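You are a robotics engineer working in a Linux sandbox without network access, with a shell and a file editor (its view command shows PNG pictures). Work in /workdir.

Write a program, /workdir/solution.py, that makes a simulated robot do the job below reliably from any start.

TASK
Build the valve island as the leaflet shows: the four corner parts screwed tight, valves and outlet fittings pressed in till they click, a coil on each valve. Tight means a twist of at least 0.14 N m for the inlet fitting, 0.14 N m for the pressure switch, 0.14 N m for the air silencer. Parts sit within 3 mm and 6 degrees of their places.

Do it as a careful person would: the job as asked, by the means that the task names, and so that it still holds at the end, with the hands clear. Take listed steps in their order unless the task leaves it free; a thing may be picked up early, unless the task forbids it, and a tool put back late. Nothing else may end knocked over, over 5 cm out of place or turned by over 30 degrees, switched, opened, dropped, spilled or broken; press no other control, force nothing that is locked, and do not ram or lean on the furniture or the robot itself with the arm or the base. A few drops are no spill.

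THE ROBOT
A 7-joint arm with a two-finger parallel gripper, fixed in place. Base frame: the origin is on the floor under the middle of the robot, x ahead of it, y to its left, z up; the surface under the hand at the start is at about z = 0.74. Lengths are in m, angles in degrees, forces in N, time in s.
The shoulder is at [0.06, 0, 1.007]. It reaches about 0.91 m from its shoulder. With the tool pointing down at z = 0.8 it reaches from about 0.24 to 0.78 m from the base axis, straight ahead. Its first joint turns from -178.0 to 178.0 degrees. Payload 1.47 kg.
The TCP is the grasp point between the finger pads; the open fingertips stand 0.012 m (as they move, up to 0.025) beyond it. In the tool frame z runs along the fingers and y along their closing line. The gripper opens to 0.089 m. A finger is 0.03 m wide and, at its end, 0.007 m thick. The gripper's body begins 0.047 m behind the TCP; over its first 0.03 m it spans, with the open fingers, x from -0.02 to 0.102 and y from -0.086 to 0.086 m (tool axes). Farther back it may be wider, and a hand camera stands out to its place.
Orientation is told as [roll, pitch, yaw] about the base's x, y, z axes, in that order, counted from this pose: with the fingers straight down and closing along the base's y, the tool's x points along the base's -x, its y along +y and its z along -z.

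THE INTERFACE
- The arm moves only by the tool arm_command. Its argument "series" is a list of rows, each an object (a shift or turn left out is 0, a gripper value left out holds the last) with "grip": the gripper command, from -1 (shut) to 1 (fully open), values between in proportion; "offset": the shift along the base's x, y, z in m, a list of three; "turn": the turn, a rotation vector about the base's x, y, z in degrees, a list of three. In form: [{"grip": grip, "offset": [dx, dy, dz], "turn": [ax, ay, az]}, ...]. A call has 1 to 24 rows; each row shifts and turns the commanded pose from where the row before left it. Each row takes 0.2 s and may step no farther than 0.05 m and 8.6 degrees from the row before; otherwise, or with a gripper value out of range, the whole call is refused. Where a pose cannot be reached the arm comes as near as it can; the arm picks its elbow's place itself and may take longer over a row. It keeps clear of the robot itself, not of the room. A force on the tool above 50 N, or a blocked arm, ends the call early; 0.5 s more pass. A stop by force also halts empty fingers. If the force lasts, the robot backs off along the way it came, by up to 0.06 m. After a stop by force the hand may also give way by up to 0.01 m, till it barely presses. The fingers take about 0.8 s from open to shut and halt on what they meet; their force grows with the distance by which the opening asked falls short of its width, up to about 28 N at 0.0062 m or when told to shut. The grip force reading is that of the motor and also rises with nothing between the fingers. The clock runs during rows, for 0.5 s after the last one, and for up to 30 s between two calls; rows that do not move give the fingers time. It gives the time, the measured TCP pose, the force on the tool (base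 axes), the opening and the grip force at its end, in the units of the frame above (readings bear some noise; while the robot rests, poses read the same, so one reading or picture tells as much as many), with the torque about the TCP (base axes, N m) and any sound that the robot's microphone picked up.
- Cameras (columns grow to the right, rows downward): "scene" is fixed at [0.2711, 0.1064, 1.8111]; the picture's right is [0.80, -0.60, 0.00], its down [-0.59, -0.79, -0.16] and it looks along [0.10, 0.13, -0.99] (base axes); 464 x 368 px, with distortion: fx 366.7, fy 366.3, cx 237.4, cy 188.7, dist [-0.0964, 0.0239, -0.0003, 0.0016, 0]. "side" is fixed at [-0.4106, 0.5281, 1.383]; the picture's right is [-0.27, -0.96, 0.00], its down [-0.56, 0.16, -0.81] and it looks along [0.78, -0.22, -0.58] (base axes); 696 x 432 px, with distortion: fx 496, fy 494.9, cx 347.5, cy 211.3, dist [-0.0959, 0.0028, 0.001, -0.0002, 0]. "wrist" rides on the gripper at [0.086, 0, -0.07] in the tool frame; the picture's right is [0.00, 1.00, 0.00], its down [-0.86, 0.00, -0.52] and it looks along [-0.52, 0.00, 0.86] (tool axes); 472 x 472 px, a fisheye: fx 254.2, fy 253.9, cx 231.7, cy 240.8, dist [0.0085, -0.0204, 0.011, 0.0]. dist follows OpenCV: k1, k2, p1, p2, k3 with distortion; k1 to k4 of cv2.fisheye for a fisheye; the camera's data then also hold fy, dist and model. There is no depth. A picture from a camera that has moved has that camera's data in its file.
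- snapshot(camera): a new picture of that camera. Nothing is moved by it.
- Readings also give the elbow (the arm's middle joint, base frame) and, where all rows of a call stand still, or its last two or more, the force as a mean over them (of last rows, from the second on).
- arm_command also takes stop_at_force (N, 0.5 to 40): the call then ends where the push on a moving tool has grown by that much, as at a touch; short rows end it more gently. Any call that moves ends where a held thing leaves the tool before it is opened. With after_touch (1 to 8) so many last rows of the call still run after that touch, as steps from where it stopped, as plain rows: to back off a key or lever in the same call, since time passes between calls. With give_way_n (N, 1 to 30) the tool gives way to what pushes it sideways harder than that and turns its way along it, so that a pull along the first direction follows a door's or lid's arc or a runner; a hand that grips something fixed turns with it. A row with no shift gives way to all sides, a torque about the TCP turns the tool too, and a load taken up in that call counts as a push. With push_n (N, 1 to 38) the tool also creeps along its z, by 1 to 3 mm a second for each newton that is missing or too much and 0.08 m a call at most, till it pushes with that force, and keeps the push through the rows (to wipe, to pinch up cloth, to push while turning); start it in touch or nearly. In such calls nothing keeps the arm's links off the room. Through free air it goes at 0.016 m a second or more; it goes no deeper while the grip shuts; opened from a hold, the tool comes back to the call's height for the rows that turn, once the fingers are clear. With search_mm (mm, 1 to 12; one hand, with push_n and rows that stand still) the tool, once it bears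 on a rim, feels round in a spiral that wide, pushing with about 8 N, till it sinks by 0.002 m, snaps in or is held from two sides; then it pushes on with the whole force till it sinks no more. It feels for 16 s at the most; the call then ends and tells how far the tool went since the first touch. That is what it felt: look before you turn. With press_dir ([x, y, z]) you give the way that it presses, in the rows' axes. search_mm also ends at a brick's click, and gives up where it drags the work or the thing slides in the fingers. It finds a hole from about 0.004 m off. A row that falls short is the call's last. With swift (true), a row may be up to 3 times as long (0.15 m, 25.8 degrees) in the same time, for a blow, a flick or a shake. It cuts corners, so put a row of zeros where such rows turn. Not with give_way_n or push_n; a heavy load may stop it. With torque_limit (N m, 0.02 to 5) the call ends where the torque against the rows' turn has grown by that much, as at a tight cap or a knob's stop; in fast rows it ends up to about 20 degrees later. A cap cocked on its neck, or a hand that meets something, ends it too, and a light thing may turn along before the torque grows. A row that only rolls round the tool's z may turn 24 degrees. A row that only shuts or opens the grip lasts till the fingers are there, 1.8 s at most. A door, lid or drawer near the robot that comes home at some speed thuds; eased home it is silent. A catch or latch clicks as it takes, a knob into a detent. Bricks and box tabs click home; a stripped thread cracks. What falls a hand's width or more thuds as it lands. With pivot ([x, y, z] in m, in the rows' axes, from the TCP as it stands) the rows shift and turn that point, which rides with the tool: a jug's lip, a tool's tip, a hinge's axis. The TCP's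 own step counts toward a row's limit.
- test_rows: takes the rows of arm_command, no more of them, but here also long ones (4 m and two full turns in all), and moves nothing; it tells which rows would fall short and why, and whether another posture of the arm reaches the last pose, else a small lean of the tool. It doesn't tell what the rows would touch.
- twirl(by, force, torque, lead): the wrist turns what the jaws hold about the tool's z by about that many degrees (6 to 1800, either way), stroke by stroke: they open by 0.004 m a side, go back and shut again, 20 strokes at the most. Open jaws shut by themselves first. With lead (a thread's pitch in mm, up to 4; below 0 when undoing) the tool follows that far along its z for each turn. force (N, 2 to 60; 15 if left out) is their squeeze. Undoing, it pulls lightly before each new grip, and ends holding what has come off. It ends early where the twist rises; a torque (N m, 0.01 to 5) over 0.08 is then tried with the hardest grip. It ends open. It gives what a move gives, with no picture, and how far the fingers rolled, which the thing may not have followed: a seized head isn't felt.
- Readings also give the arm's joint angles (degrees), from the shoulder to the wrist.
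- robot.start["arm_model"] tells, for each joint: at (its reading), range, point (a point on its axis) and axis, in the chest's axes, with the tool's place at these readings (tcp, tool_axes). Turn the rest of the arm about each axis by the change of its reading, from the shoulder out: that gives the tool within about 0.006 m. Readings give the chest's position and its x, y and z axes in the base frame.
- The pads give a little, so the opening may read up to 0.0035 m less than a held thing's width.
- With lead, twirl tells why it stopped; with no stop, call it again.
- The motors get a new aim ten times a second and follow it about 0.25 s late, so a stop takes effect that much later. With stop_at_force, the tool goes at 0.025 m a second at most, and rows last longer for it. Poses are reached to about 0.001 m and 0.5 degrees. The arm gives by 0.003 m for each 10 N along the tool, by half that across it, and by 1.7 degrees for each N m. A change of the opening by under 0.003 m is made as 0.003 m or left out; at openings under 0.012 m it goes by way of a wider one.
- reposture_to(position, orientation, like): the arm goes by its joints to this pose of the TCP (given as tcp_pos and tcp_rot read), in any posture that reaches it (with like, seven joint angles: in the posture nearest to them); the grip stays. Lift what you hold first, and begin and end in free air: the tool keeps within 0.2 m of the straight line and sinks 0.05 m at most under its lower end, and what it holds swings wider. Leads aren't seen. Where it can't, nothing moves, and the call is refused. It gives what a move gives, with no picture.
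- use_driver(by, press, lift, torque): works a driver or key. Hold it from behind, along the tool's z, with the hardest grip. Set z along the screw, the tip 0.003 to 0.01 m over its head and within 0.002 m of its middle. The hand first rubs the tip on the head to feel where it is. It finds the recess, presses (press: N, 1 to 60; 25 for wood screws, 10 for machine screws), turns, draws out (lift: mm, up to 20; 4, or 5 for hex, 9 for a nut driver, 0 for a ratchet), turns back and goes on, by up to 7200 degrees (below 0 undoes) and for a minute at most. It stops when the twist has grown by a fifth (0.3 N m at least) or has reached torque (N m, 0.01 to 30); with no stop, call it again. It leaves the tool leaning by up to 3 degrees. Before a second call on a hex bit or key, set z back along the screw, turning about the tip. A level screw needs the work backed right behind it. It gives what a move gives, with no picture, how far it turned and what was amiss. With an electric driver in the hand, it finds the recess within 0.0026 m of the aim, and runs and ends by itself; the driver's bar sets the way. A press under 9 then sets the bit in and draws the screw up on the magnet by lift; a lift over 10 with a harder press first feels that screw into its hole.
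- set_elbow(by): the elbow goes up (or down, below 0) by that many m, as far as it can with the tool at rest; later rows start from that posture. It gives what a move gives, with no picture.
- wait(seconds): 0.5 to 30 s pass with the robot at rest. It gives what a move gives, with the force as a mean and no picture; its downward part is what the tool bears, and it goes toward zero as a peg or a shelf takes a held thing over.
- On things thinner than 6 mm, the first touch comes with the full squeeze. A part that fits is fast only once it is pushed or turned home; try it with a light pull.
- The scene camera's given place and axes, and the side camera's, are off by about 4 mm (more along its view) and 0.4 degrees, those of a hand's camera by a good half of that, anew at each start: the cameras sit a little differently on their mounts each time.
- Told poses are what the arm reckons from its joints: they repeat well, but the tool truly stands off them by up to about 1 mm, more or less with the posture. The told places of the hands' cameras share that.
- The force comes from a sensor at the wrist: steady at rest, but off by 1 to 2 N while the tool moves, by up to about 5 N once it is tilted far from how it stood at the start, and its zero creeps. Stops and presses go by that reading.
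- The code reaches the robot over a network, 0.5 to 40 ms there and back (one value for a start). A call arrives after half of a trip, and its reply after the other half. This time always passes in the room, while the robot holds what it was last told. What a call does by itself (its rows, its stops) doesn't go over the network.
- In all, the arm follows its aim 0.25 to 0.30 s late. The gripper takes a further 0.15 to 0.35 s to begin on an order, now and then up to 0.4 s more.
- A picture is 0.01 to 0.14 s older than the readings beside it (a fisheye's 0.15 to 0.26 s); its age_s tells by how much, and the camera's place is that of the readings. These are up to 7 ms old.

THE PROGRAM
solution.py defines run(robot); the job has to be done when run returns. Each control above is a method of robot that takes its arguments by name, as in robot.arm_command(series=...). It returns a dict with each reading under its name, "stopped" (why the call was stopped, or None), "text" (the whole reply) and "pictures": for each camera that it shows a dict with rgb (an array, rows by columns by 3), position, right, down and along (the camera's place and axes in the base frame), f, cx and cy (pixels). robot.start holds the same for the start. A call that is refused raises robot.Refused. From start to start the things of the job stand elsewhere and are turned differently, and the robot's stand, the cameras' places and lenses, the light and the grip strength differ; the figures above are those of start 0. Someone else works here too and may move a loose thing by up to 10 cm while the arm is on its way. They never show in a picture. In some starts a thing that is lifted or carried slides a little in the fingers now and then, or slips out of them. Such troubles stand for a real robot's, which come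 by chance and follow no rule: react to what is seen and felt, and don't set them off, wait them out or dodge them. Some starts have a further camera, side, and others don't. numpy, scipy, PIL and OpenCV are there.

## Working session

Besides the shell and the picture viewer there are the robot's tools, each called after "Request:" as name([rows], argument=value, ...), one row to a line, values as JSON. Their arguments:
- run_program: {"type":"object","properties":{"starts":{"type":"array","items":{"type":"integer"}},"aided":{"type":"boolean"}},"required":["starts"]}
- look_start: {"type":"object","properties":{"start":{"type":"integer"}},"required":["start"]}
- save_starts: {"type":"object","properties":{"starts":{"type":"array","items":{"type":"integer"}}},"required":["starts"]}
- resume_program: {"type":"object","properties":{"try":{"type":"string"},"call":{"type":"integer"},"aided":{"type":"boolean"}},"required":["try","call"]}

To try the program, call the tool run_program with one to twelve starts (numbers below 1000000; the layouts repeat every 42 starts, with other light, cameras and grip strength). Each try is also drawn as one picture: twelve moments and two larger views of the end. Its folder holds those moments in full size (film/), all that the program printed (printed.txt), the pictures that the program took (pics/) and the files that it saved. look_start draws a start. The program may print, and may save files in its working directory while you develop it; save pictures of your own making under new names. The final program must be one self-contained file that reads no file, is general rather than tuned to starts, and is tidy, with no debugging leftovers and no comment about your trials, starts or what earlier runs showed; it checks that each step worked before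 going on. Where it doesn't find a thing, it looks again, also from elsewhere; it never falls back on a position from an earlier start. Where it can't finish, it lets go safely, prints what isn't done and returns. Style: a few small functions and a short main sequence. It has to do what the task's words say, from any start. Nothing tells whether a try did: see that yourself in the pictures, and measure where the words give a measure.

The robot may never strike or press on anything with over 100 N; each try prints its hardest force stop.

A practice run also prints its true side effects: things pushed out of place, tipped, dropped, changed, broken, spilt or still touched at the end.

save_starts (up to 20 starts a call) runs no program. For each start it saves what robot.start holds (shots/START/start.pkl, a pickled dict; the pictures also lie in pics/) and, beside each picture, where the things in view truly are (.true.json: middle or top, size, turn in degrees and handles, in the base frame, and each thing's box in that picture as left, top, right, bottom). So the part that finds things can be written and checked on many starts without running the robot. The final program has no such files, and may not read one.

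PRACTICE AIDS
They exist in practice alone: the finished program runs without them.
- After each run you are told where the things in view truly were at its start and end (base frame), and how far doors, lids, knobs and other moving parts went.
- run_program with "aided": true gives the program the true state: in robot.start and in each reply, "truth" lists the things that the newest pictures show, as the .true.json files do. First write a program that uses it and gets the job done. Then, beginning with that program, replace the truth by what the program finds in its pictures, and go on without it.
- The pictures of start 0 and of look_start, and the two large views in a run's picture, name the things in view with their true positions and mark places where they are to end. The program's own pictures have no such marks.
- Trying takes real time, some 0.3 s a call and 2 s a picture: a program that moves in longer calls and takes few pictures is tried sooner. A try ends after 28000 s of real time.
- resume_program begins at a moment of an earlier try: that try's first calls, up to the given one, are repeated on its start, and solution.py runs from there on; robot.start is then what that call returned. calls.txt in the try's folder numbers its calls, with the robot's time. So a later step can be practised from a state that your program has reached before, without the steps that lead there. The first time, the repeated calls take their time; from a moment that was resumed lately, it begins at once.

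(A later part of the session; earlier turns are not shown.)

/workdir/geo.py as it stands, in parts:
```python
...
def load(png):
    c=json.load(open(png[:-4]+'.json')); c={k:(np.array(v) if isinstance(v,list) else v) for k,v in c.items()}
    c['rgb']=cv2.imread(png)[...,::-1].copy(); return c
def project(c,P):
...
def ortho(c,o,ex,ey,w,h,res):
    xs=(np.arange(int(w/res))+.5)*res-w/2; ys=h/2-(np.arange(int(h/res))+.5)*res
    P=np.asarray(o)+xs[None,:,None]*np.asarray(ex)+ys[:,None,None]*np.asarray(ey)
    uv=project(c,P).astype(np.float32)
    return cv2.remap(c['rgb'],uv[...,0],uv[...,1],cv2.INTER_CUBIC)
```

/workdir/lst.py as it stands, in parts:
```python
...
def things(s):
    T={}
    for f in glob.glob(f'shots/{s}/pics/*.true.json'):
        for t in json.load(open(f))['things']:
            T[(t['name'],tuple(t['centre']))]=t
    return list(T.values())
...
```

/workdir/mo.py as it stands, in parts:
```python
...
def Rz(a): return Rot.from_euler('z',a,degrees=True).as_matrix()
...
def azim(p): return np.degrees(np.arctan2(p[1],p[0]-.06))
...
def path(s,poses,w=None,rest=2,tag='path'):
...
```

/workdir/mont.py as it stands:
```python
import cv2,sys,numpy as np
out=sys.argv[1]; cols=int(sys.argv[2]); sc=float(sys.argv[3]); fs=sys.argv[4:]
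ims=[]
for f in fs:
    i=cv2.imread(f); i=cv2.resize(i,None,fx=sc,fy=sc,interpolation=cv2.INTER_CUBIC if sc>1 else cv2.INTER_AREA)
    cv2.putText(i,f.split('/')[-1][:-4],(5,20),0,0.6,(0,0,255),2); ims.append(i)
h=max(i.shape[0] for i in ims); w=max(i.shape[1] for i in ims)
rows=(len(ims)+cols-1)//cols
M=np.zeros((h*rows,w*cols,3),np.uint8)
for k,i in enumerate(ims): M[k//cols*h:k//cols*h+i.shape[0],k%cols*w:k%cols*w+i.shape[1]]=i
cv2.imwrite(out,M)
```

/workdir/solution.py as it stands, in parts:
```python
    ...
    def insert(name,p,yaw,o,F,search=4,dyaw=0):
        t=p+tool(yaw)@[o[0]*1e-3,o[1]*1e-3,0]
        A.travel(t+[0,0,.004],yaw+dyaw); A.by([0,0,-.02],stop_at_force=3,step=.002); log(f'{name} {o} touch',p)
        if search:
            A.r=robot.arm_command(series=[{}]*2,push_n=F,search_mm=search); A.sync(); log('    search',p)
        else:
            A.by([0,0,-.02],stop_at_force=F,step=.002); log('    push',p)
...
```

View /workdir/v/a.png

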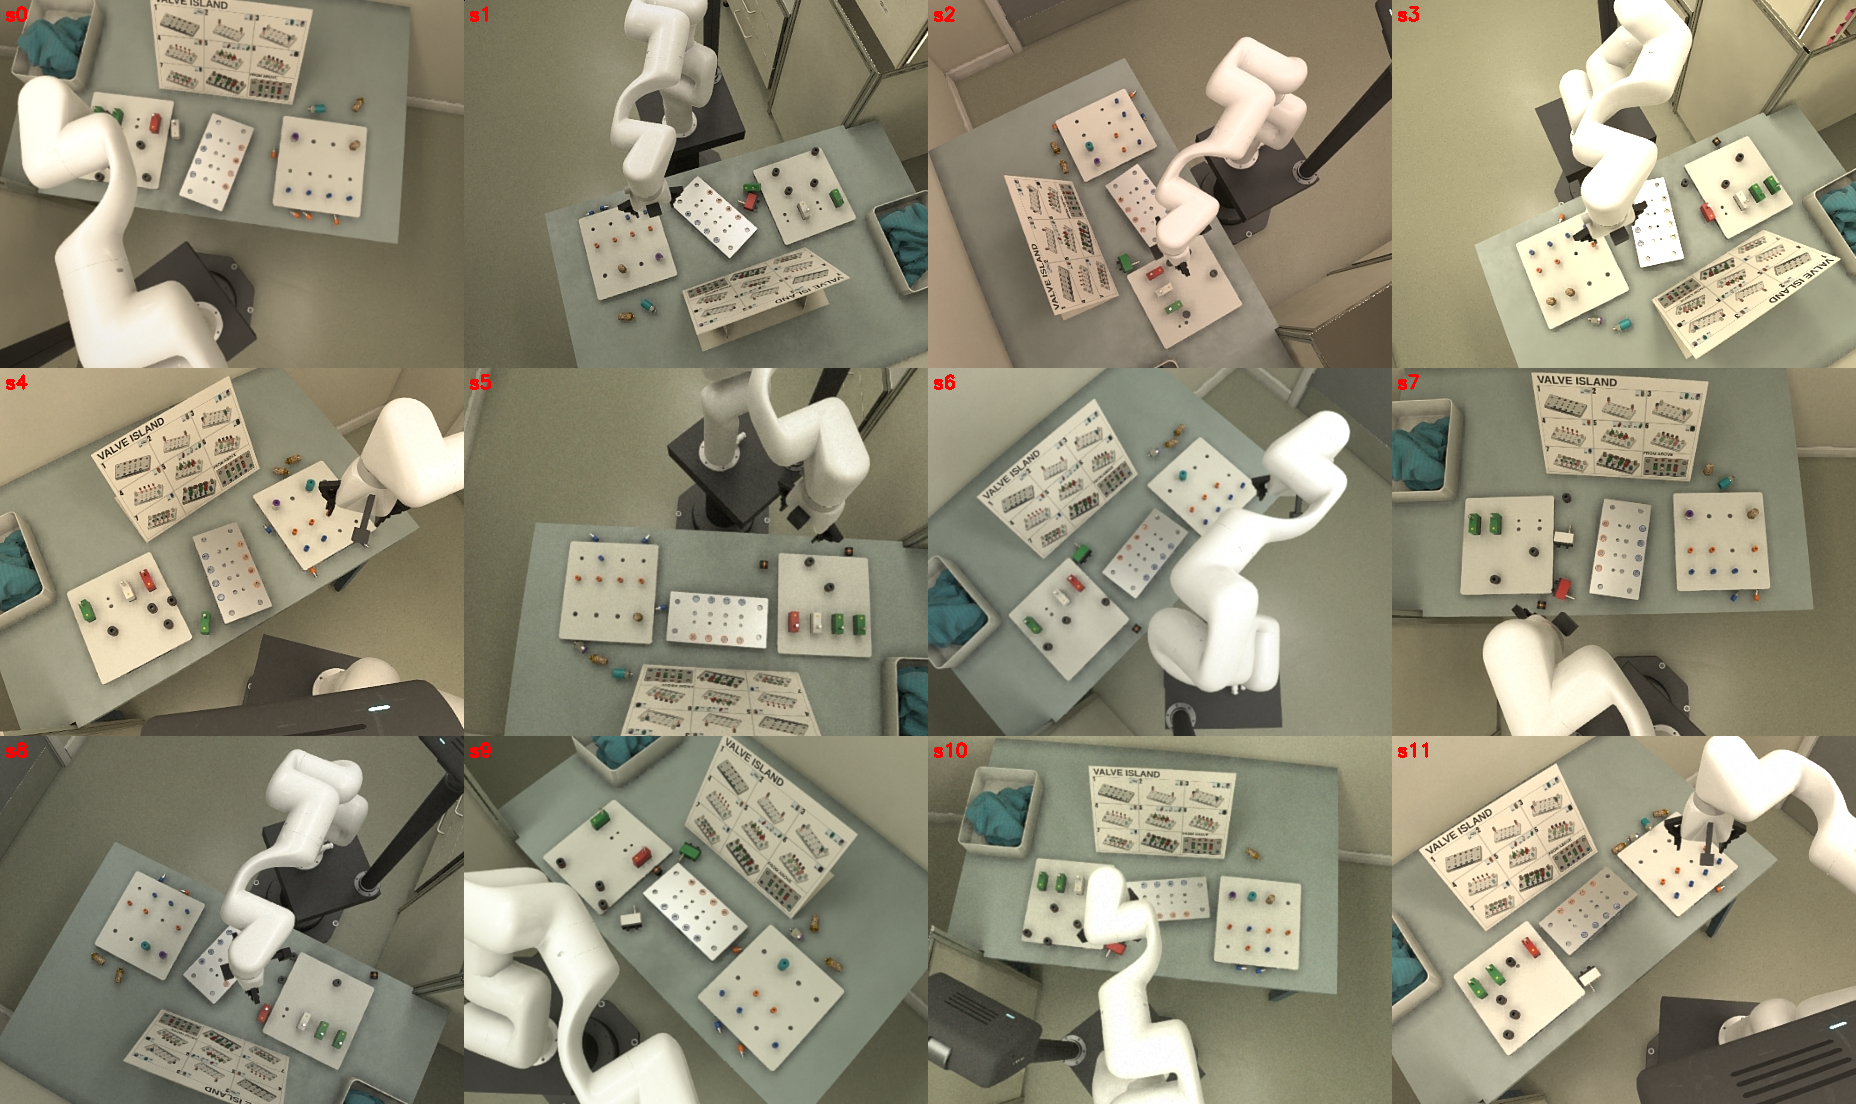

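View /workdir/v/b.png

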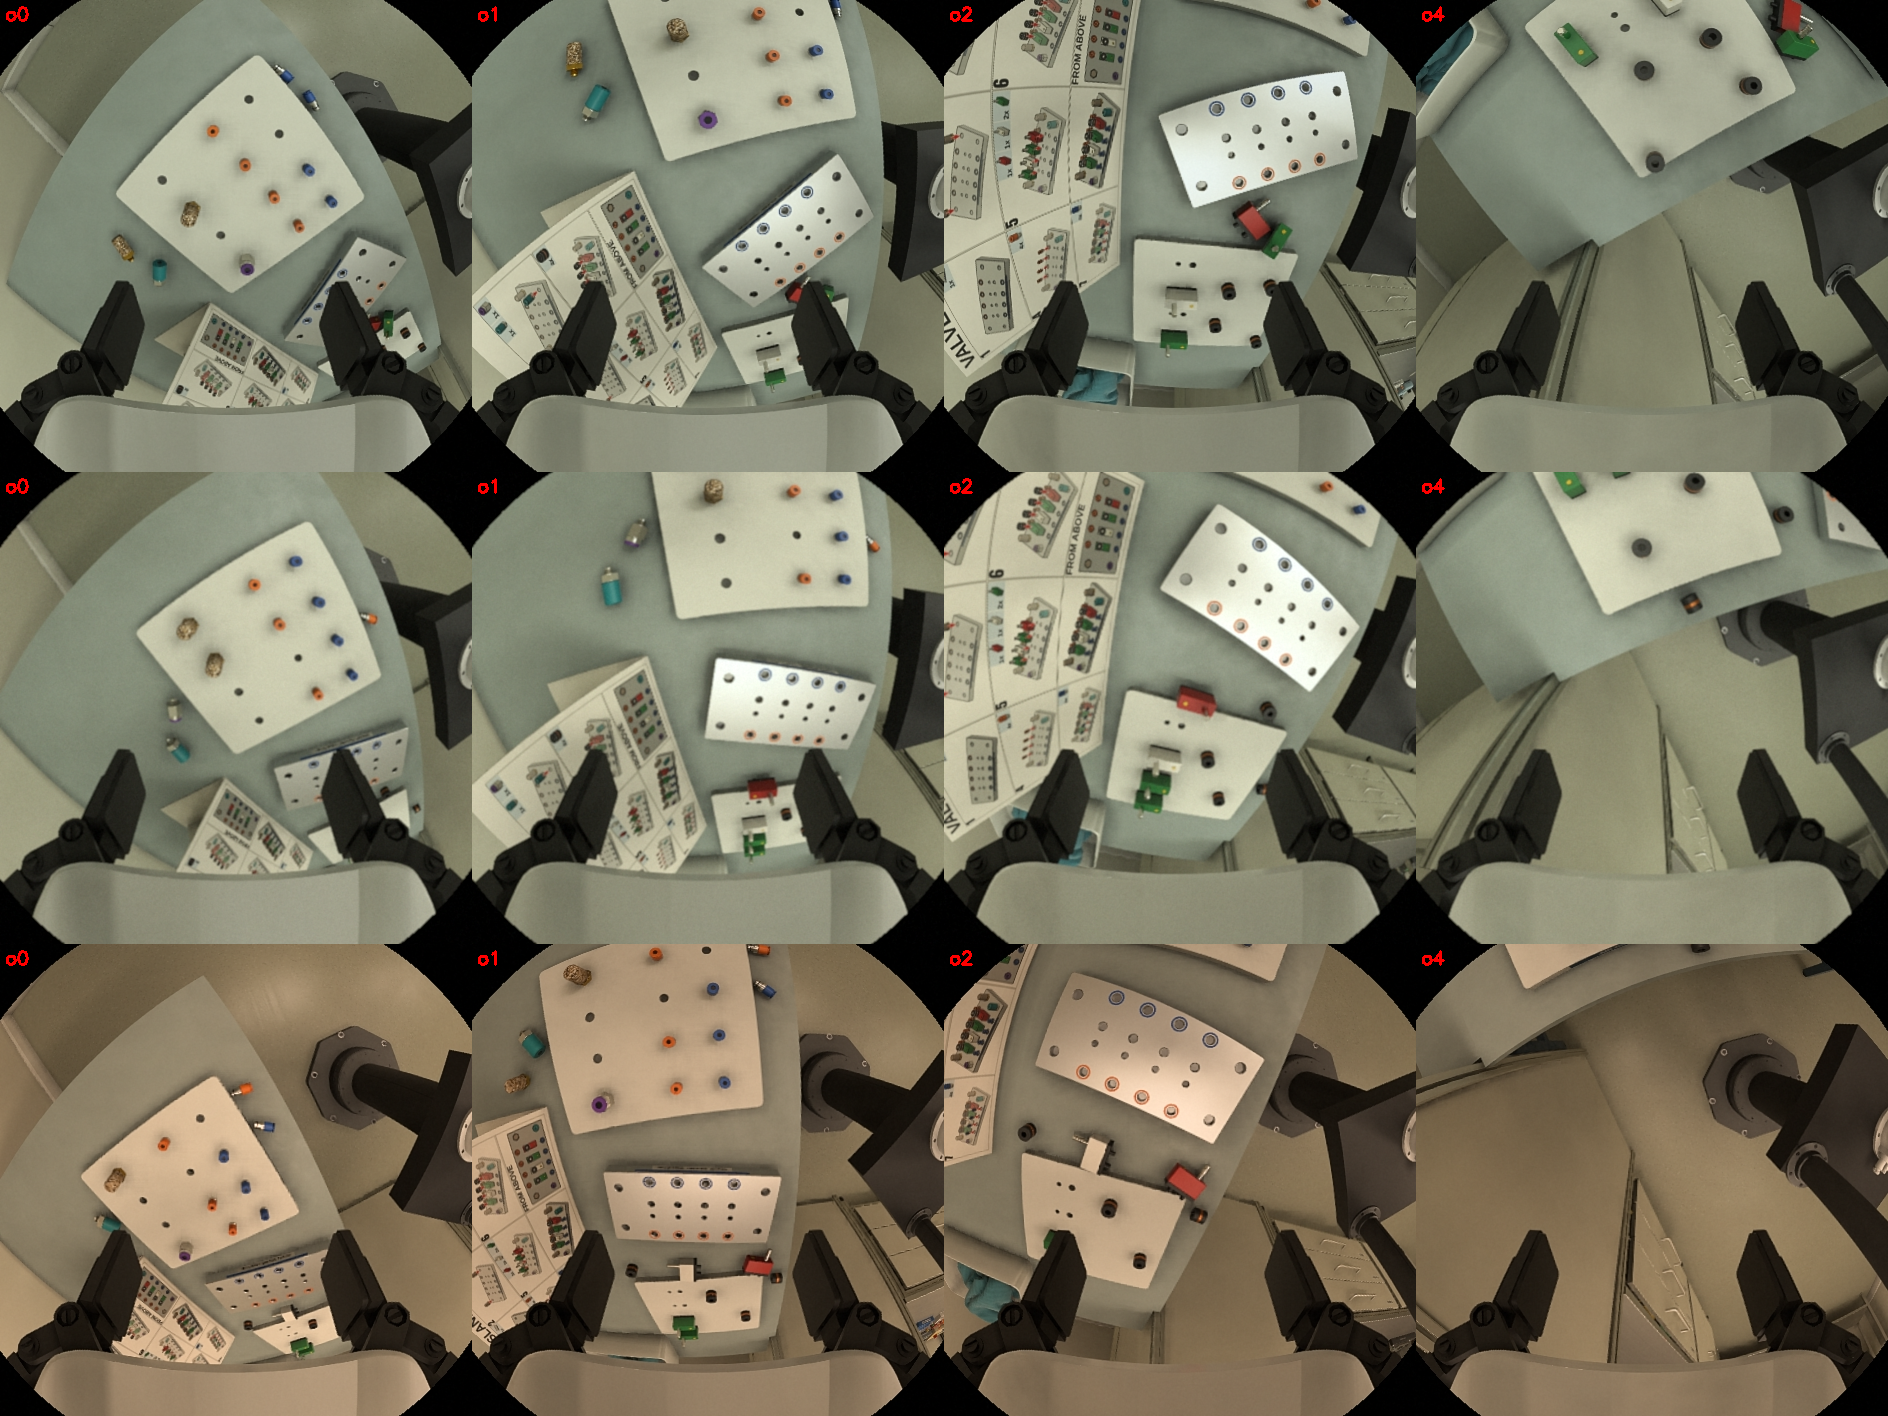

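```bash
cd /workdir; cat lst.py geo.py; sed -n 1,200p cal.py | head -80; cat runs/009_start1/my/o0.json; head -c 900 runs/009_start1/truth.txt
```

```text
import json,glob,sys,pickle
import numpy as np
def things(s):
    T={}
    for f in glob.glob(f'shots/{s}/pics/*.true.json'):
        for t in json.load(open(f))['things']:
            T[(t['name'],tuple(t['centre']))]=t
    return list(T.values())
if __name__=='__main__':
    names={}
    for s in range(40):
        T=things(s)
        d=pickle.load(open(f'shots/{s}/start.pkl','rb'))
        print(s,len(T),d['tcp_pos'],d['tcp_rot'],list(d['pictures']))
        for t in sorted(T,key=lambda t:t['name']):
            names.setdefault(t['name'],set()).add(tuple(t['size']))
            if t['name']=='valve manifold' or (t['name'] in('air valve','solenoid coil') and t['foot_top_z'][0]<0.745 and s<12): print('    ',t['name'],t['centre'],t['yaw'],t['tilt'],t['foot_top_z'])
    print(names)
import numpy as np, cv2, json
def load(png):
    c=json.load(open(png[:-4]+'.json')); c={k:(np.array(v) if isinstance(v,list) else v) for k,v in c.items()}
    c['rgb']=cv2.imread(png)[...,::-1].copy(); return c
def project(c,P):
    P=np.asarray(P,float); Q=(P-c['position'])@np.array([c['right'],c['down'],c['along']]).T
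    x,y,z=Q[...,0],Q[...,1],Q[...,2]; k=c['dist']
    if c['model']=='fisheye':
        r=np.hypot(x,y)+1e-12; t=np.arctan2(r,z); t2=t*t
        s=t*(1+t2*(k[0]+t2*(k[1]+t2*(k[2]+t2*k[3]))))/r; u,v=x*s,y*s
    else:
        x=x/z;y=y/z;r2=x*x+y*y; s=1+r2*(k[0]+r2*(k[1]+r2*k[4]))
        u=x*s+2*k[2]*x*y+k[3]*(r2+2*x*x); v=y*s+k[2]*(r2+2*y*y)+2*k[3]*x*y
    return np.stack([c['f']*u+c['cx'],c['fy']*v+c['cy']],-1)
def ortho(c,o,ex,ey,w,h,res):
    xs=(np.arange(int(w/res))+.5)*res-w/2; ys=h/2-(np.arange(int(h/res))+.5)*res
    P=np.asarray(o)+xs[None,:,None]*np.asarray(ex)+ys[:,None,None]*np.asarray(ey)
    uv=project(c,P).astype(np.float32)
    return cv2.remap(c['rgb'],uv[...,0],uv[...,1],cv2.INTER_CUBIC)
from geo import *
from mo import *
from scipy.optimize import least_squares
from scipy import ndimage as ndi
RINGS=np.array([[x,y,0] for y in (.052,-.052) for x in (-.063,-.021,.021,.063)])
HOLES=np.array([[x,y,0] for y in (.012,-.012) for x in (-.063,-.021,.021,.063)]+[[x,y,0] for x in (-.113,.113) for y in (-.04,.04)])
def rings(c,o,yaw):
    R=Rz(yaw); out=[]
    res=.0004; n=80
    g=(np.arange(61)-30)*res; rr=np.hypot(*np.meshgrid(g,g))
    T=(np.exp(-((rr-.0087)/.001)**2)).astype(np.float32)
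    for k,p in enumerate(RINGS):
        P=o+R@p
        i=ortho(c,P,R[:,0],R[:,1],(n+1.01)*res,(n+1.01)*res,res).astype(np.float32)+5
        ch=(i[...,0]-i[...,2])/i.sum(2)*(1 if k<4 else -1)
        s=cv2.matchTemplate(ch,T,cv2.TM_CCOEFF_NORMED); y,x=np.unravel_index(s.argmax(),s.shape)
        if s.max()<.7 or min(x,y)==0 or max(x,y)==s.shape[0]-1: continue
        f=lambda a,b,c_:(a-c_)/(2*(a-2*b+c_))
        dx=x+f(*s[y,x-1:x+2])-10; dy=y+f(*s[y-1:y+2,x])-10
        out.append((k,project(c,P+R@[dx*res,-dy*res,0]),s.max()))
    return out
def corrected(c,x):
    Rt=rot_of(c['rpy']); D=Rt@rotm(x[3:6])@Rt.T
    d=dict(c); d['position']=c['position']+Rt@x[:3]
    for k in ('right','down','along'): d[k]=D@c[k]
    return d
if __name__=='__main__':
    import glob,sys
    names=[f'cal_a{y}' for y in (70,130,190,250,310,10)]+['cal_b122_90','cal_b212_90','cal_b302_90']
    C=[load(f'runs/005_start0/my/{n}.png') for n in names]
    for c in C:
        Rt=rot_of(c['rpy']); print(np.round(Rt.T@(c['position']-c['tcp'])*1e3,2),np.round(Rt.T@c['along'],4))
    obs=[rings(c,np.array([.379,.348,.767]),-148) for c in C]
    print([len(o) for o in obs],[round(float(np.mean([a[2] for a in o])),2) for o in obs])
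    def res(x,use):
        r=[]
        for j in use:
            c=corrected(C[j],x); k=[a[0] for a in obs[j]]
            r.append(project(c,RINGS[k]@Rz(x[9]).T+x[6:9])-np.array([a[1] for a in obs[j]]))
        return r
    for use in (range(9),range(6),(0,2,4),(1,3,5,6,8)):
        s=least_squares(lambda x:np.concatenate([np.vstack(res(x,use)).ravel()/.15,x[:3]/.002,x[3:6]/.004]),[0]*6+[.379,.348,.767,-148.],x_scale=[1e-3]*9+[.1])
        print(np.round(s.x[:3]*1e3,2),np.round(np.degrees(s.x[3:6]),3),np.round(s.x[6:],4))
        print('  ',[(np.round(r.mean(0),2).tolist(),round(float(r.std(0).mean()),2)) for r in res(s.x,range(9))])
        print('  sd',np.round(np.sqrt(np.diag(np.linalg.inv(s.jac.T@s.jac)))*1e3,2))
{"position": [0.3776, -0.3968, 1.0904], "right": [-0.7471, 0.6647, 0.0019], "down": [0.5714, 0.6407, 0.5128], "along": [0.3397, 0.3842, -0.8585], "f": 254.2, "cx": 231.7, "cy": 240.8, "fy": 253.9, "dist": [0.0085, -0.0204, 0.011, 0.0], "model": "fisheye", "age_s": 0.218, "tcp": [0.4336, -0.3324, 1.0195], "rpy": [0.0, 0.3, 48.3], "width": 0.0887, "q": [-32.9, 4.3, -9.0, 103.2, 0.4, 72.6, 89.7]}head: cannot open 'runs/009_start1/truth.txt' for reading: No such file or directory
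```

```bash
cd /workdir; cat > st.py <<'E'
from lst import *
from mo import *
for s in range(40):
    T=things(s); d=pickle.load(open(f'shots/{s}/start.pkl','rb'))
    m=[t for t in T if t['name']=='valve manifold']
    az=[azim(t['centre']) for t in T]; r=[np.hypot(t['centre'][0]-.06,t['centre'][1]) for t in T]
    a0=azim(d['tcp_pos'])
    print(s,'az0 %.0f r0 %.2f z %.2f'%(a0,np.hypot(d['tcp_pos'][0]-.06,d['tcp_pos'][1]),d['tcp_pos'][2]),d['tcp_rot'],'q3,7',d['joint angles'][2],d['joint angles'][6],'man',[('%.0f r%.2f'%(azim(t['centre'])-a0,np.hypot(t['centre'][0]-.06,t['centre'][1])),t['foot_top_z']) for t in m],'parts az %.0f..%.0f r %.2f..%.2f'%(min(az)-a0,max(az)-a0,min(r),max(r)))
print(T[0])
E
python3 st.py; ls runs/009_start1 runs/009_start1/my; cat runs/009_start1/solution.py
```

```text
0 az0 74 r0 0.44 z 1.09 [0.0, 0.0, 0.0] q3,7 1.4 -105.6 man [('-27 r0.47', [0.74, 0.767])] parts az -74..14 r 0.42..0.69
1 az0 -25 r0 0.41 z 1.02 [0.0, 0.0, 0.0] q3,7 19.6 151.5 man [('25 r0.38', [0.74, 0.767])] parts az -34..82 r 0.36..0.61
2 az0 29 r0 0.45 z 0.99 [0.0, -0.2, 0.3] q3,7 -1.4 -150.7 man [('-26 r0.38', [0.74, 0.767])] parts az -88..18 r 0.35..0.58
3 az0 -12 r0 0.40 z 1.03 [0.1, 0.0, 0.0] q3,7 61.9 133.1 man [('20 r0.37', [0.74, 0.767])] parts az -36..72 r 0.31..0.64
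4 az0 17 r0 0.33 z 1.08 [0.0, 0.1, 0.0] q3,7 -35.0 -141.7 man [('37 r0.42', [0.74, 0.767])] parts az -18..72 r 0.32..0.69
5 az0 74 r0 0.36 z 1.04 [0.1, 0.0, 0.0] q3,7 2.3 -106.3 man [('-28 r0.51', [0.74, 0.767])] parts az -80..23 r 0.35..0.65
6 az0 -9 r0 0.40 z 1.08 [0.0, 0.1, 0.3] q3,7 58.9 137.5 man [('49 r0.43', [0.74, 0.767])] parts az 5..95 r 0.32..0.62
7 az0 80 r0 0.36 z 1.09 [0.0, -0.1, -0.1] q3,7 1.7 -100.8 man [('-25 r0.54', [0.74, 0.767])] parts az -70..9 r 0.45..0.79
8 az0 47 r0 0.49 z 1.08 [0.0, 0.0, 0.0] q3,7 1.4 -132.8 man [('-10 r0.44', [0.74, 0.767])] parts az -54..51 r 0.36..0.62
9 az0 -21 r0 0.41 z 0.99 [0.0, 0.0, 0.1] q3,7 65.9 122.3 man [('62 r0.53', [0.74, 0.767])] parts az 20..109 r 0.39..0.65
10 az0 62 r0 0.35 z 1.03 [-0.1, 0.0, 0.0] q3,7 2.7 -118.8 man [('-16 r0.49', [0.74, 0.767])] parts az -62..34 r 0.35..0.65
11 az0 23 r0 0.42 z 1.05 [0.0, 0.0, 0.0] q3,7 -60.0 -136.3 man [('29 r0.56', [0.74, 0.767])] parts az -17..70 r 0.43..0.72
12 az0 18 r0 0.41 z 1.03 [0.3, 0.1, -0.1] q3,7 -60.8 -133.2 man [('28 r0.50', [0.74, 0.767])] parts az -21..74 r 0.40..0.69
13 az0 52 r0 0.39 z 1.05 [-0.1, 0.0, 0.0] q3,7 0.9 -128.5 man [('8 r0.50', [0.74, 0.767])] parts az -41..42 r 0.37..0.76
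14 az0 40 r0 0.49 z 1.04 [0.0, 0.1, -0.1] q3,7 2.1 -139.5 man [('3 r0.48', [0.74, 0.767])] parts az -45..44 r 0.36..0.65
15 az0 88 r0 0.43 z 0.99 [0.0, 0.0, 0.1] q3,7 0.6 -92.4 man [('-17 r0.48', [0.74, 0.767])] parts az -69..16 r 0.30..0.79
16 az0 77 r0 0.37 z 1.05 [0.0, 0.0, 0.0] q3,7 -0.5 -102.6 man [('-39 r0.51', [0.74, 0.767])] parts az -78..10 r 0.38..0.66
17 az0 -36 r0 0.47 z 1.10 [0.0, 0.0, 0.0] q3,7 0.5 144.5 man [('23 r0.39', [0.74, 0.767])] parts az -29..86 r 0.34..0.54
18 az0 -43 r0 0.49 z 1.05 [0.0, 0.0, 0.0] q3,7 -3.2 136.7 man [('34 r0.35', [0.74, 0.767])] parts az -20..87 r 0.26..0.54
19 az0 -40 r0 0.49 z 1.02 [0.0, 0.0, 0.1] q3,7 -3.6 140.0 man [('56 r0.42', [0.74, 0.767])] parts az -2..94 r 0.25..0.67
20 az0 13 r0 0.42 z 1.03 [0.0, 0.0, 0.0] q3,7 -64.1 -141.4 man [('-4 r0.53', [0.74, 0.767])] parts az -47..39 r 0.40..0.78
21 az0 -2 r0 0.37 z 1.03 [-0.1, -0.1, 0.0] q3,7 -54.7 -145.6 man [('52 r0.54', [0.74, 0.767])] parts az 10..90 r 0.45..0.76
22 az0 12 r0 0.33 z 1.10 [-0.1, 0.0, 0.0] q3,7 -42.8 -136.1 man [('34 r0.53', [0.74, 0.767])] parts az -8..72 r 0.39..0.73
23 az0 23 r0 0.34 z 1.07 [0.0, 0.0, 0.0] q3,7 -32.3 -138.7 man [('0 r0.42', [0.74, 0.767])] parts az -73..35 r 0.26..0.68
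24 az0 52 r0 0.43 z 1.00 [0.0, 0.0, 0.0] q3,7 0.7 -127.9 man [('-41 r0.43', [0.74, 0.767])] parts az -93..4 r 0.33..0.67
25 az0 81 r0 0.40 z 1.03 [0.0, 0.0, 0.0] q3,7 0.5 -99.3 man [('-26 r0.49', [0.74, 0.767])] parts az -70..11 r 0.39..0.75
26 az0 83 r0 0.38 z 0.99 [0.0, 0.0, 0.0] q3,7 0.5 -96.7 man [('-37 r0.46', [0.74, 0.767])] parts az -85..1 r 0.39..0.65
27 az0 64 r0 0.47 z 1.01 [0.0, 0.0, 0.0] q3,7 1.4 -116.2 man [('-14 r0.45', [0.74, 0.767])] parts az -61..29 r 0.38..0.66
28 az0 -4 r0 0.35 z 1.03 [-0.1, 0.0, 0.0] q3,7 -53.0 -146.0 man [('-8 r0.41', [0.74, 0.767])] parts az -58..49 r 0.31..0.56
29 az0 76 r0 0.34 z 1.04 [0.0, -0.1, 0.0] q3,7 -0.6 -104.1 man [('-35 r0.52', [0.74, 0.767])] parts az -76..-1 r 0.51..0.72
30 az0 64 r0 0.48 z 1.10 [0.0, 0.0, 0.0] q3,7 0.5 -115.7 man [('-19 r0.42', [0.74, 0.767])] parts az -70..20 r 0.38..0.65
31 az0 92 r0 0.36 z 1.07 [0.0, -0.1, -0.1] q3,7 0.2 -87.8 man [('-35 r0.53', [0.74, 0.767])] parts az -90..11 r 0.36..0.72
32 az0 70 r0 0.50 z 1.06 [0.0, 0.0, 0.1] q3,7 -0.1 -110.3 man [('-28 r0.55', [0.74, 0.767])] parts az -66..18 r 0.45..0.73
33 az0 56 r0 0.48 z 1.00 [0.0, 0.0, 0.0] q3,7 0.3 -124.2 man [('-4 r0.51', [0.74, 0.767])] parts az -49..31 r 0.38..0.72
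34 az0 -25 r0 0.41 z 1.04 [0.0, 0.0, 0.0] q3,7 12.9 152.2 man [('16 r0.37', [0.74, 0.767])] parts az -30..65 r 0.37..0.55
35 az0 40 r0 0.49 z 1.07 [0.0, 0.0, 0.0] q3,7 1.1 -139.7 man [('-23 r0.39', [0.74, 0.767])] parts az -83..14 r 0.25..0.67
36 az0 60 r0 0.35 z 1.09 [0.0, -0.1, 0.0] q3,7 0.1 -120.1 man [('-3 r0.50', [0.74, 0.767])] parts az -49..36 r 0.39..0.76
37 az0 91 r0 0.39 z 1.08 [0.0, 0.0, -0.1] q3,7 0.4 -88.8 man [('-41 r0.53', [0.74, 0.767])] parts az -88..-10 r 0.47..0.77
38 az0 -35 r0 0.48 z 1.02 [0.0, -0.1, 0.1] q3,7 -2.6 144.5 man [('44 r0.41', [0.74, 0.767])] parts az -20..92 r 0.31..0.57
39 az0 -43 r0 0.49 z 1.03 [0.0, 0.0, 0.0] q3,7 -3.2 136.7 man [('58 r0.43', [0.74, 0.767])] parts az -1..98 r 0.32..0.66
{'name': 'valve manifold', 'centre': [0.477, 0.109, 0.753], 'size': [0.27, 0.136, 0.027], 'yaw': 15.0, 'tilt': 0, 'foot_top_z': [0.74, 0.767], 'box': [189, 122, 278, 214]}
runs/009_start1:
calls.txt
film
film.png
my
pics
printed.txt
solution.py

runs/009_start1/my:
c0_0.json
c0_0.png
c0_1.json
c0_1.png
c1_0.json
c1_0.png
c1_1.json
c1_1.png
c2_0.json
c2_0.png
c2_1.json
c2_1.png
o0.json
o0.png
o1.json
o1.png
o2.json
o2.png
o3.json
o3.png
o4.json
o4.png
truth.txt
import sys; sys.path.insert(0,'/workdir')
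from mo import *
def run(robot):
    A=Arm(robot); A.verbose=False; t0=time.time()
    T=robot.start['truth']; M=[t for t in T if t['name']=='valve manifold'][0]
    os.makedirs('my',exist_ok=True); json.dump(T,open('my/truth.txt','w'))
    az=azim(M['centre'])
    q=Kin(robot.start).ik(A.p,tool(azim(A.p)+90))
    A.repost(A.p,tool(azim(A.p)+90),q)
    for k,d in enumerate((-50,-25,0,25,50)):
        a=np.radians(az+d+(8 if d else 8)); A.travel([.06+.5*np.cos(a),.5*np.sin(a),1.02],az+d+98,safe=1.0); A.snap(f'o{k}')
    L=[t for t in T if t['tilt']>10 and t['name']!='outlet fitting'][:2]+[t for t in T if t['tilt']>10 and t['name']=='outlet fitting'][:1]
    for k,t in enumerate(L):
        for j,dy in enumerate((110,250)):
            y=azim(t['centre'])+dy; P=np.array([*t['centre'][:2],.75])
            try: A.above(P+tool(y)@[.04,0,0],.18,y,f'c{k}_{j}')
            except RuntimeError as e: print(e)
    print(time.strftime('%X',time.localtime(t0)),time.time()-t0)
```

```bash
cd /workdir; ls shots/{0,4,7,10,11}/pics/*side.png; python3 mont.py v/a.png 2 1.4 shots/0/pics/000_side.png shots/0/pics/000_scene.png shots/10/pics/000_side.png shots/10/pics/000_scene.png
```

```text
shots/0/pics/000_side.png
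shots/10/pics/000_side.png
shots/11/pics/000_side.png
shots/4/pics/000_side.png
shots/7/pics/000_side.png
```

View /workdir/v/a.png

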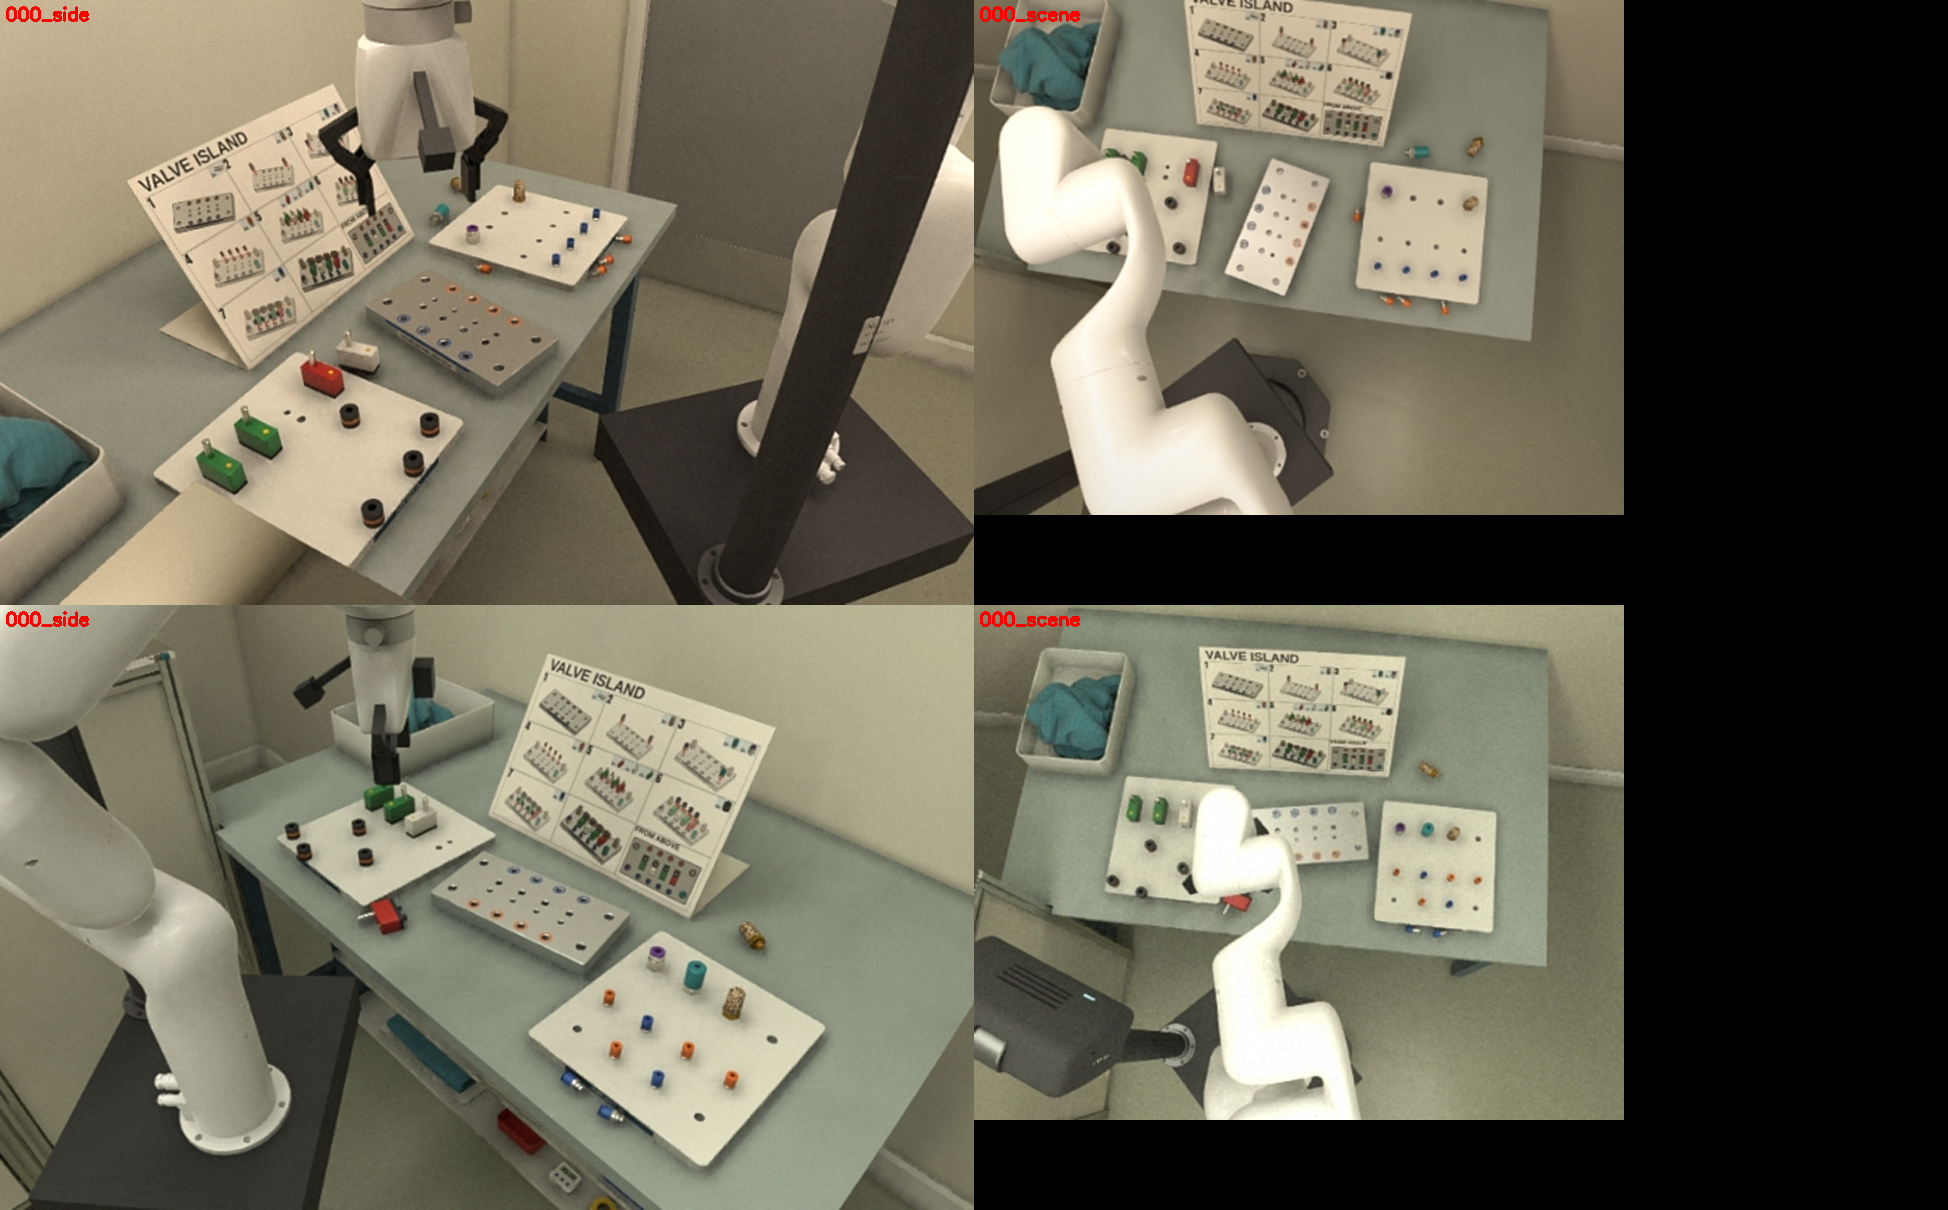

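```bash
cd /workdir; cat > tri.py <<'E'
from geo import *
from scipy.optimize import least_squares
def tri(obs):
    s=least_squares(lambda P:np.concatenate([project(c,P)-uv for c,uv in obs]),[.4,.4,.8]); return s.x,np.abs(s.fun).max()
if __name__=='__main__':
  from mo import Rz
  for s,a,b in ((10,[(548,654),(775,728),(692,916),(489,813),(749,867)],[(1199,647),(1406,657),(1389,777),(1209,767),None]),(0,[(128,180),(333,85),(414,236),(249,369)],[None,(1412,14),(1385,147),(1197,124)])):
    S=load(f'shots/{s}/pics/000_side.png'); C=load(f'shots/{s}/pics/000_scene.png'); oy=605 if s==10 else 0
    for p,q in zip(a,b):
        if q is None: continue
        P,e=tri([(S,(np.array(p)-[0,oy]+.5)/1.4-.5),(C,(np.array(q)-[974,oy]+.5)/1.4-.5)]); print(s,np.round(Rz(45)@P,3),round(e,1))
E
python3 tri.py; python3 - <<'E'
import sys; sys.path.insert(0,'/workdir')
from geo import *
from mo import *
from lst import things
ims=[]
for s in range(0,40,2):
    C=load(f'/workdir/shots/{s}/pics/000_scene.png'); m=[t for t in things(s) if t['name']=='valve manifold'][0]['centre']
    best=None
    a=azim(m); yaw=-45 if a>25 else -90
    R=Rz(yaw); i=ortho(C,np.array([m[0],m[1],.75])+R@[-.05,.15,0],R[:,0],R[:,1],1.5,.9,.004); cv2.putText(i,str(s),(5,20),0,.6,(255,0,0),2); ims.append(i)
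M=np.vstack([np.hstack(ims[k:k+5]) for k in range(0,20,5)]); cv2.imwrite('/workdir/v/a.png',M[...,::-1])
E
```

```text
10 [-0.21   0.832  1.   ] 0.5
10 [0.21  0.846 1.006] 1.4
10 [0.221 0.694 0.756] 0.5
10 [-0.2    0.68   0.747] 0.6
0 [0.218 0.875 1.001] 0.7
0 [0.224 0.729 0.739] 0.1
0 [-0.197  0.721  0.746] 0.1
```

View /workdir/v/a.png

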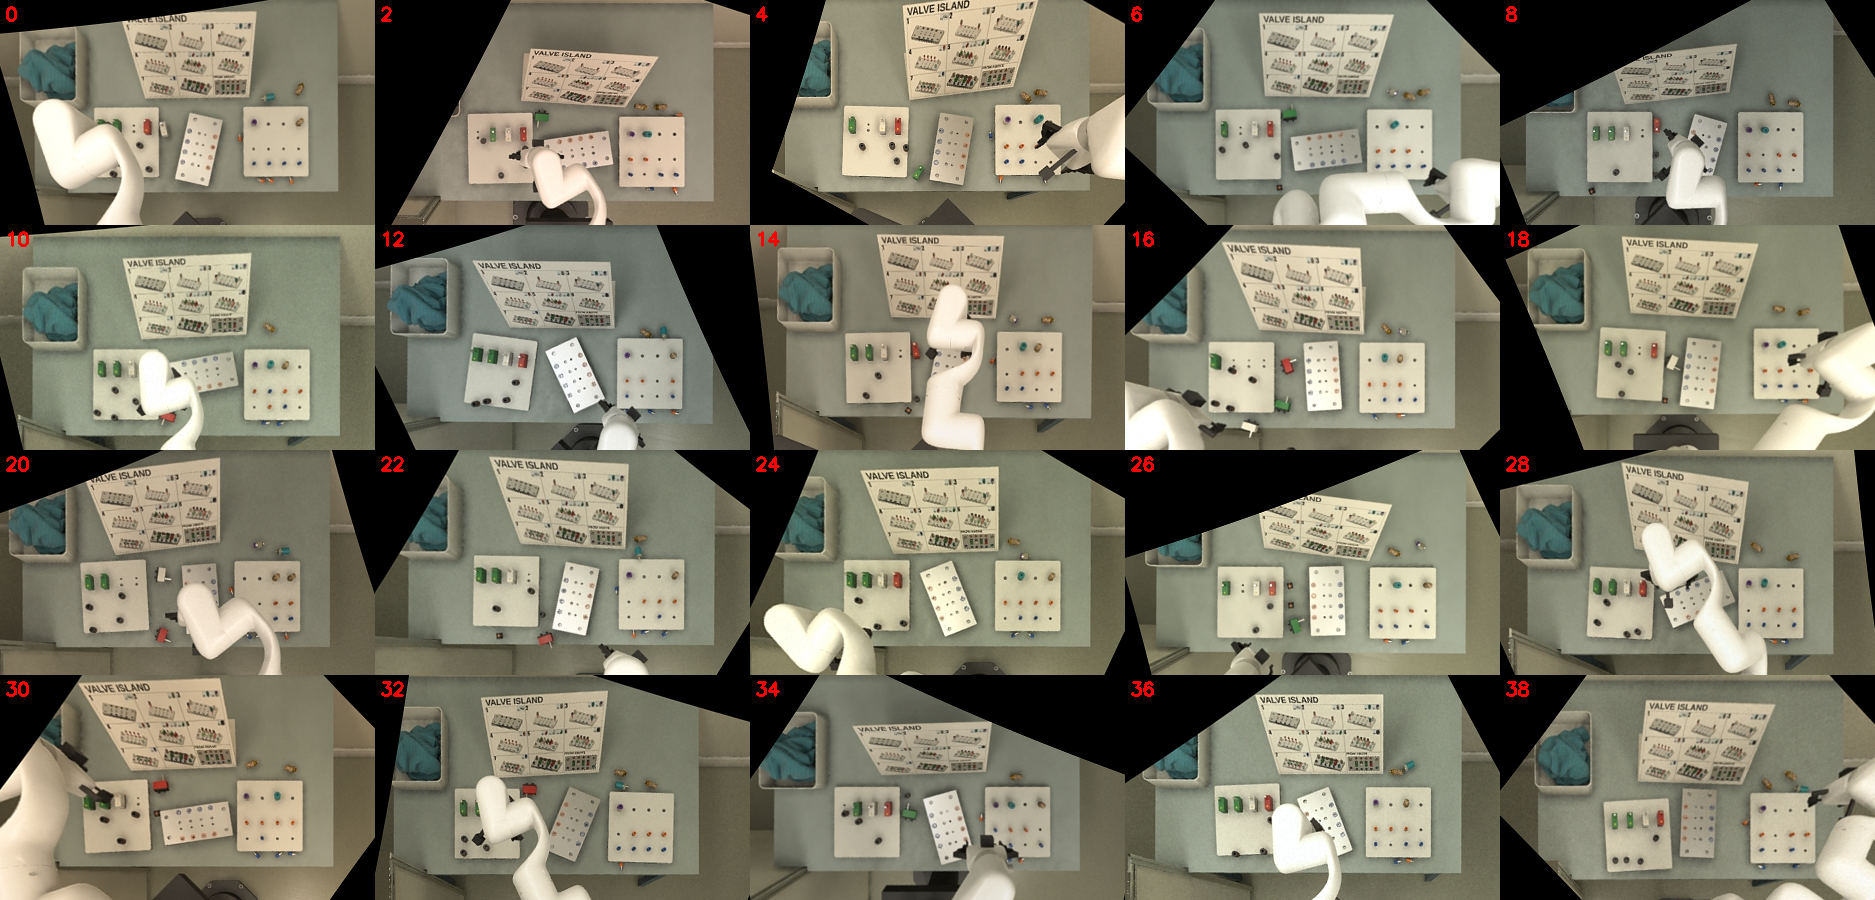

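```bash
cd /workdir; ls shots/*/pics/*side.png | cut -d/ -f2 | sort -n | tr '\n' ' '; for s in 1 3 24 10; do cp shots/$s/pics/000_scene.png v/sc$s.png; cp shots/$s/pics/000_side.png v/si$s.png 2>/dev/null; done; python3 mont.py v/a.png 3 1 v/sc1.png v/si1.png runs/009_start1/my/o3.png v/sc3.png v/si3.png runs/009_start3/my/o3.png v/sc24.png v/si24.png runs/009_start5/my/o3.png 2>&1 | tail -1
```

```text
0 1 2 3 4 5 6 7 8 9 10 11 12 13 14 15 16 17 18 19 20 21 22 23 24 25 26 27 28 29 30 31 32 33 34 35 36 37 38 39 
```

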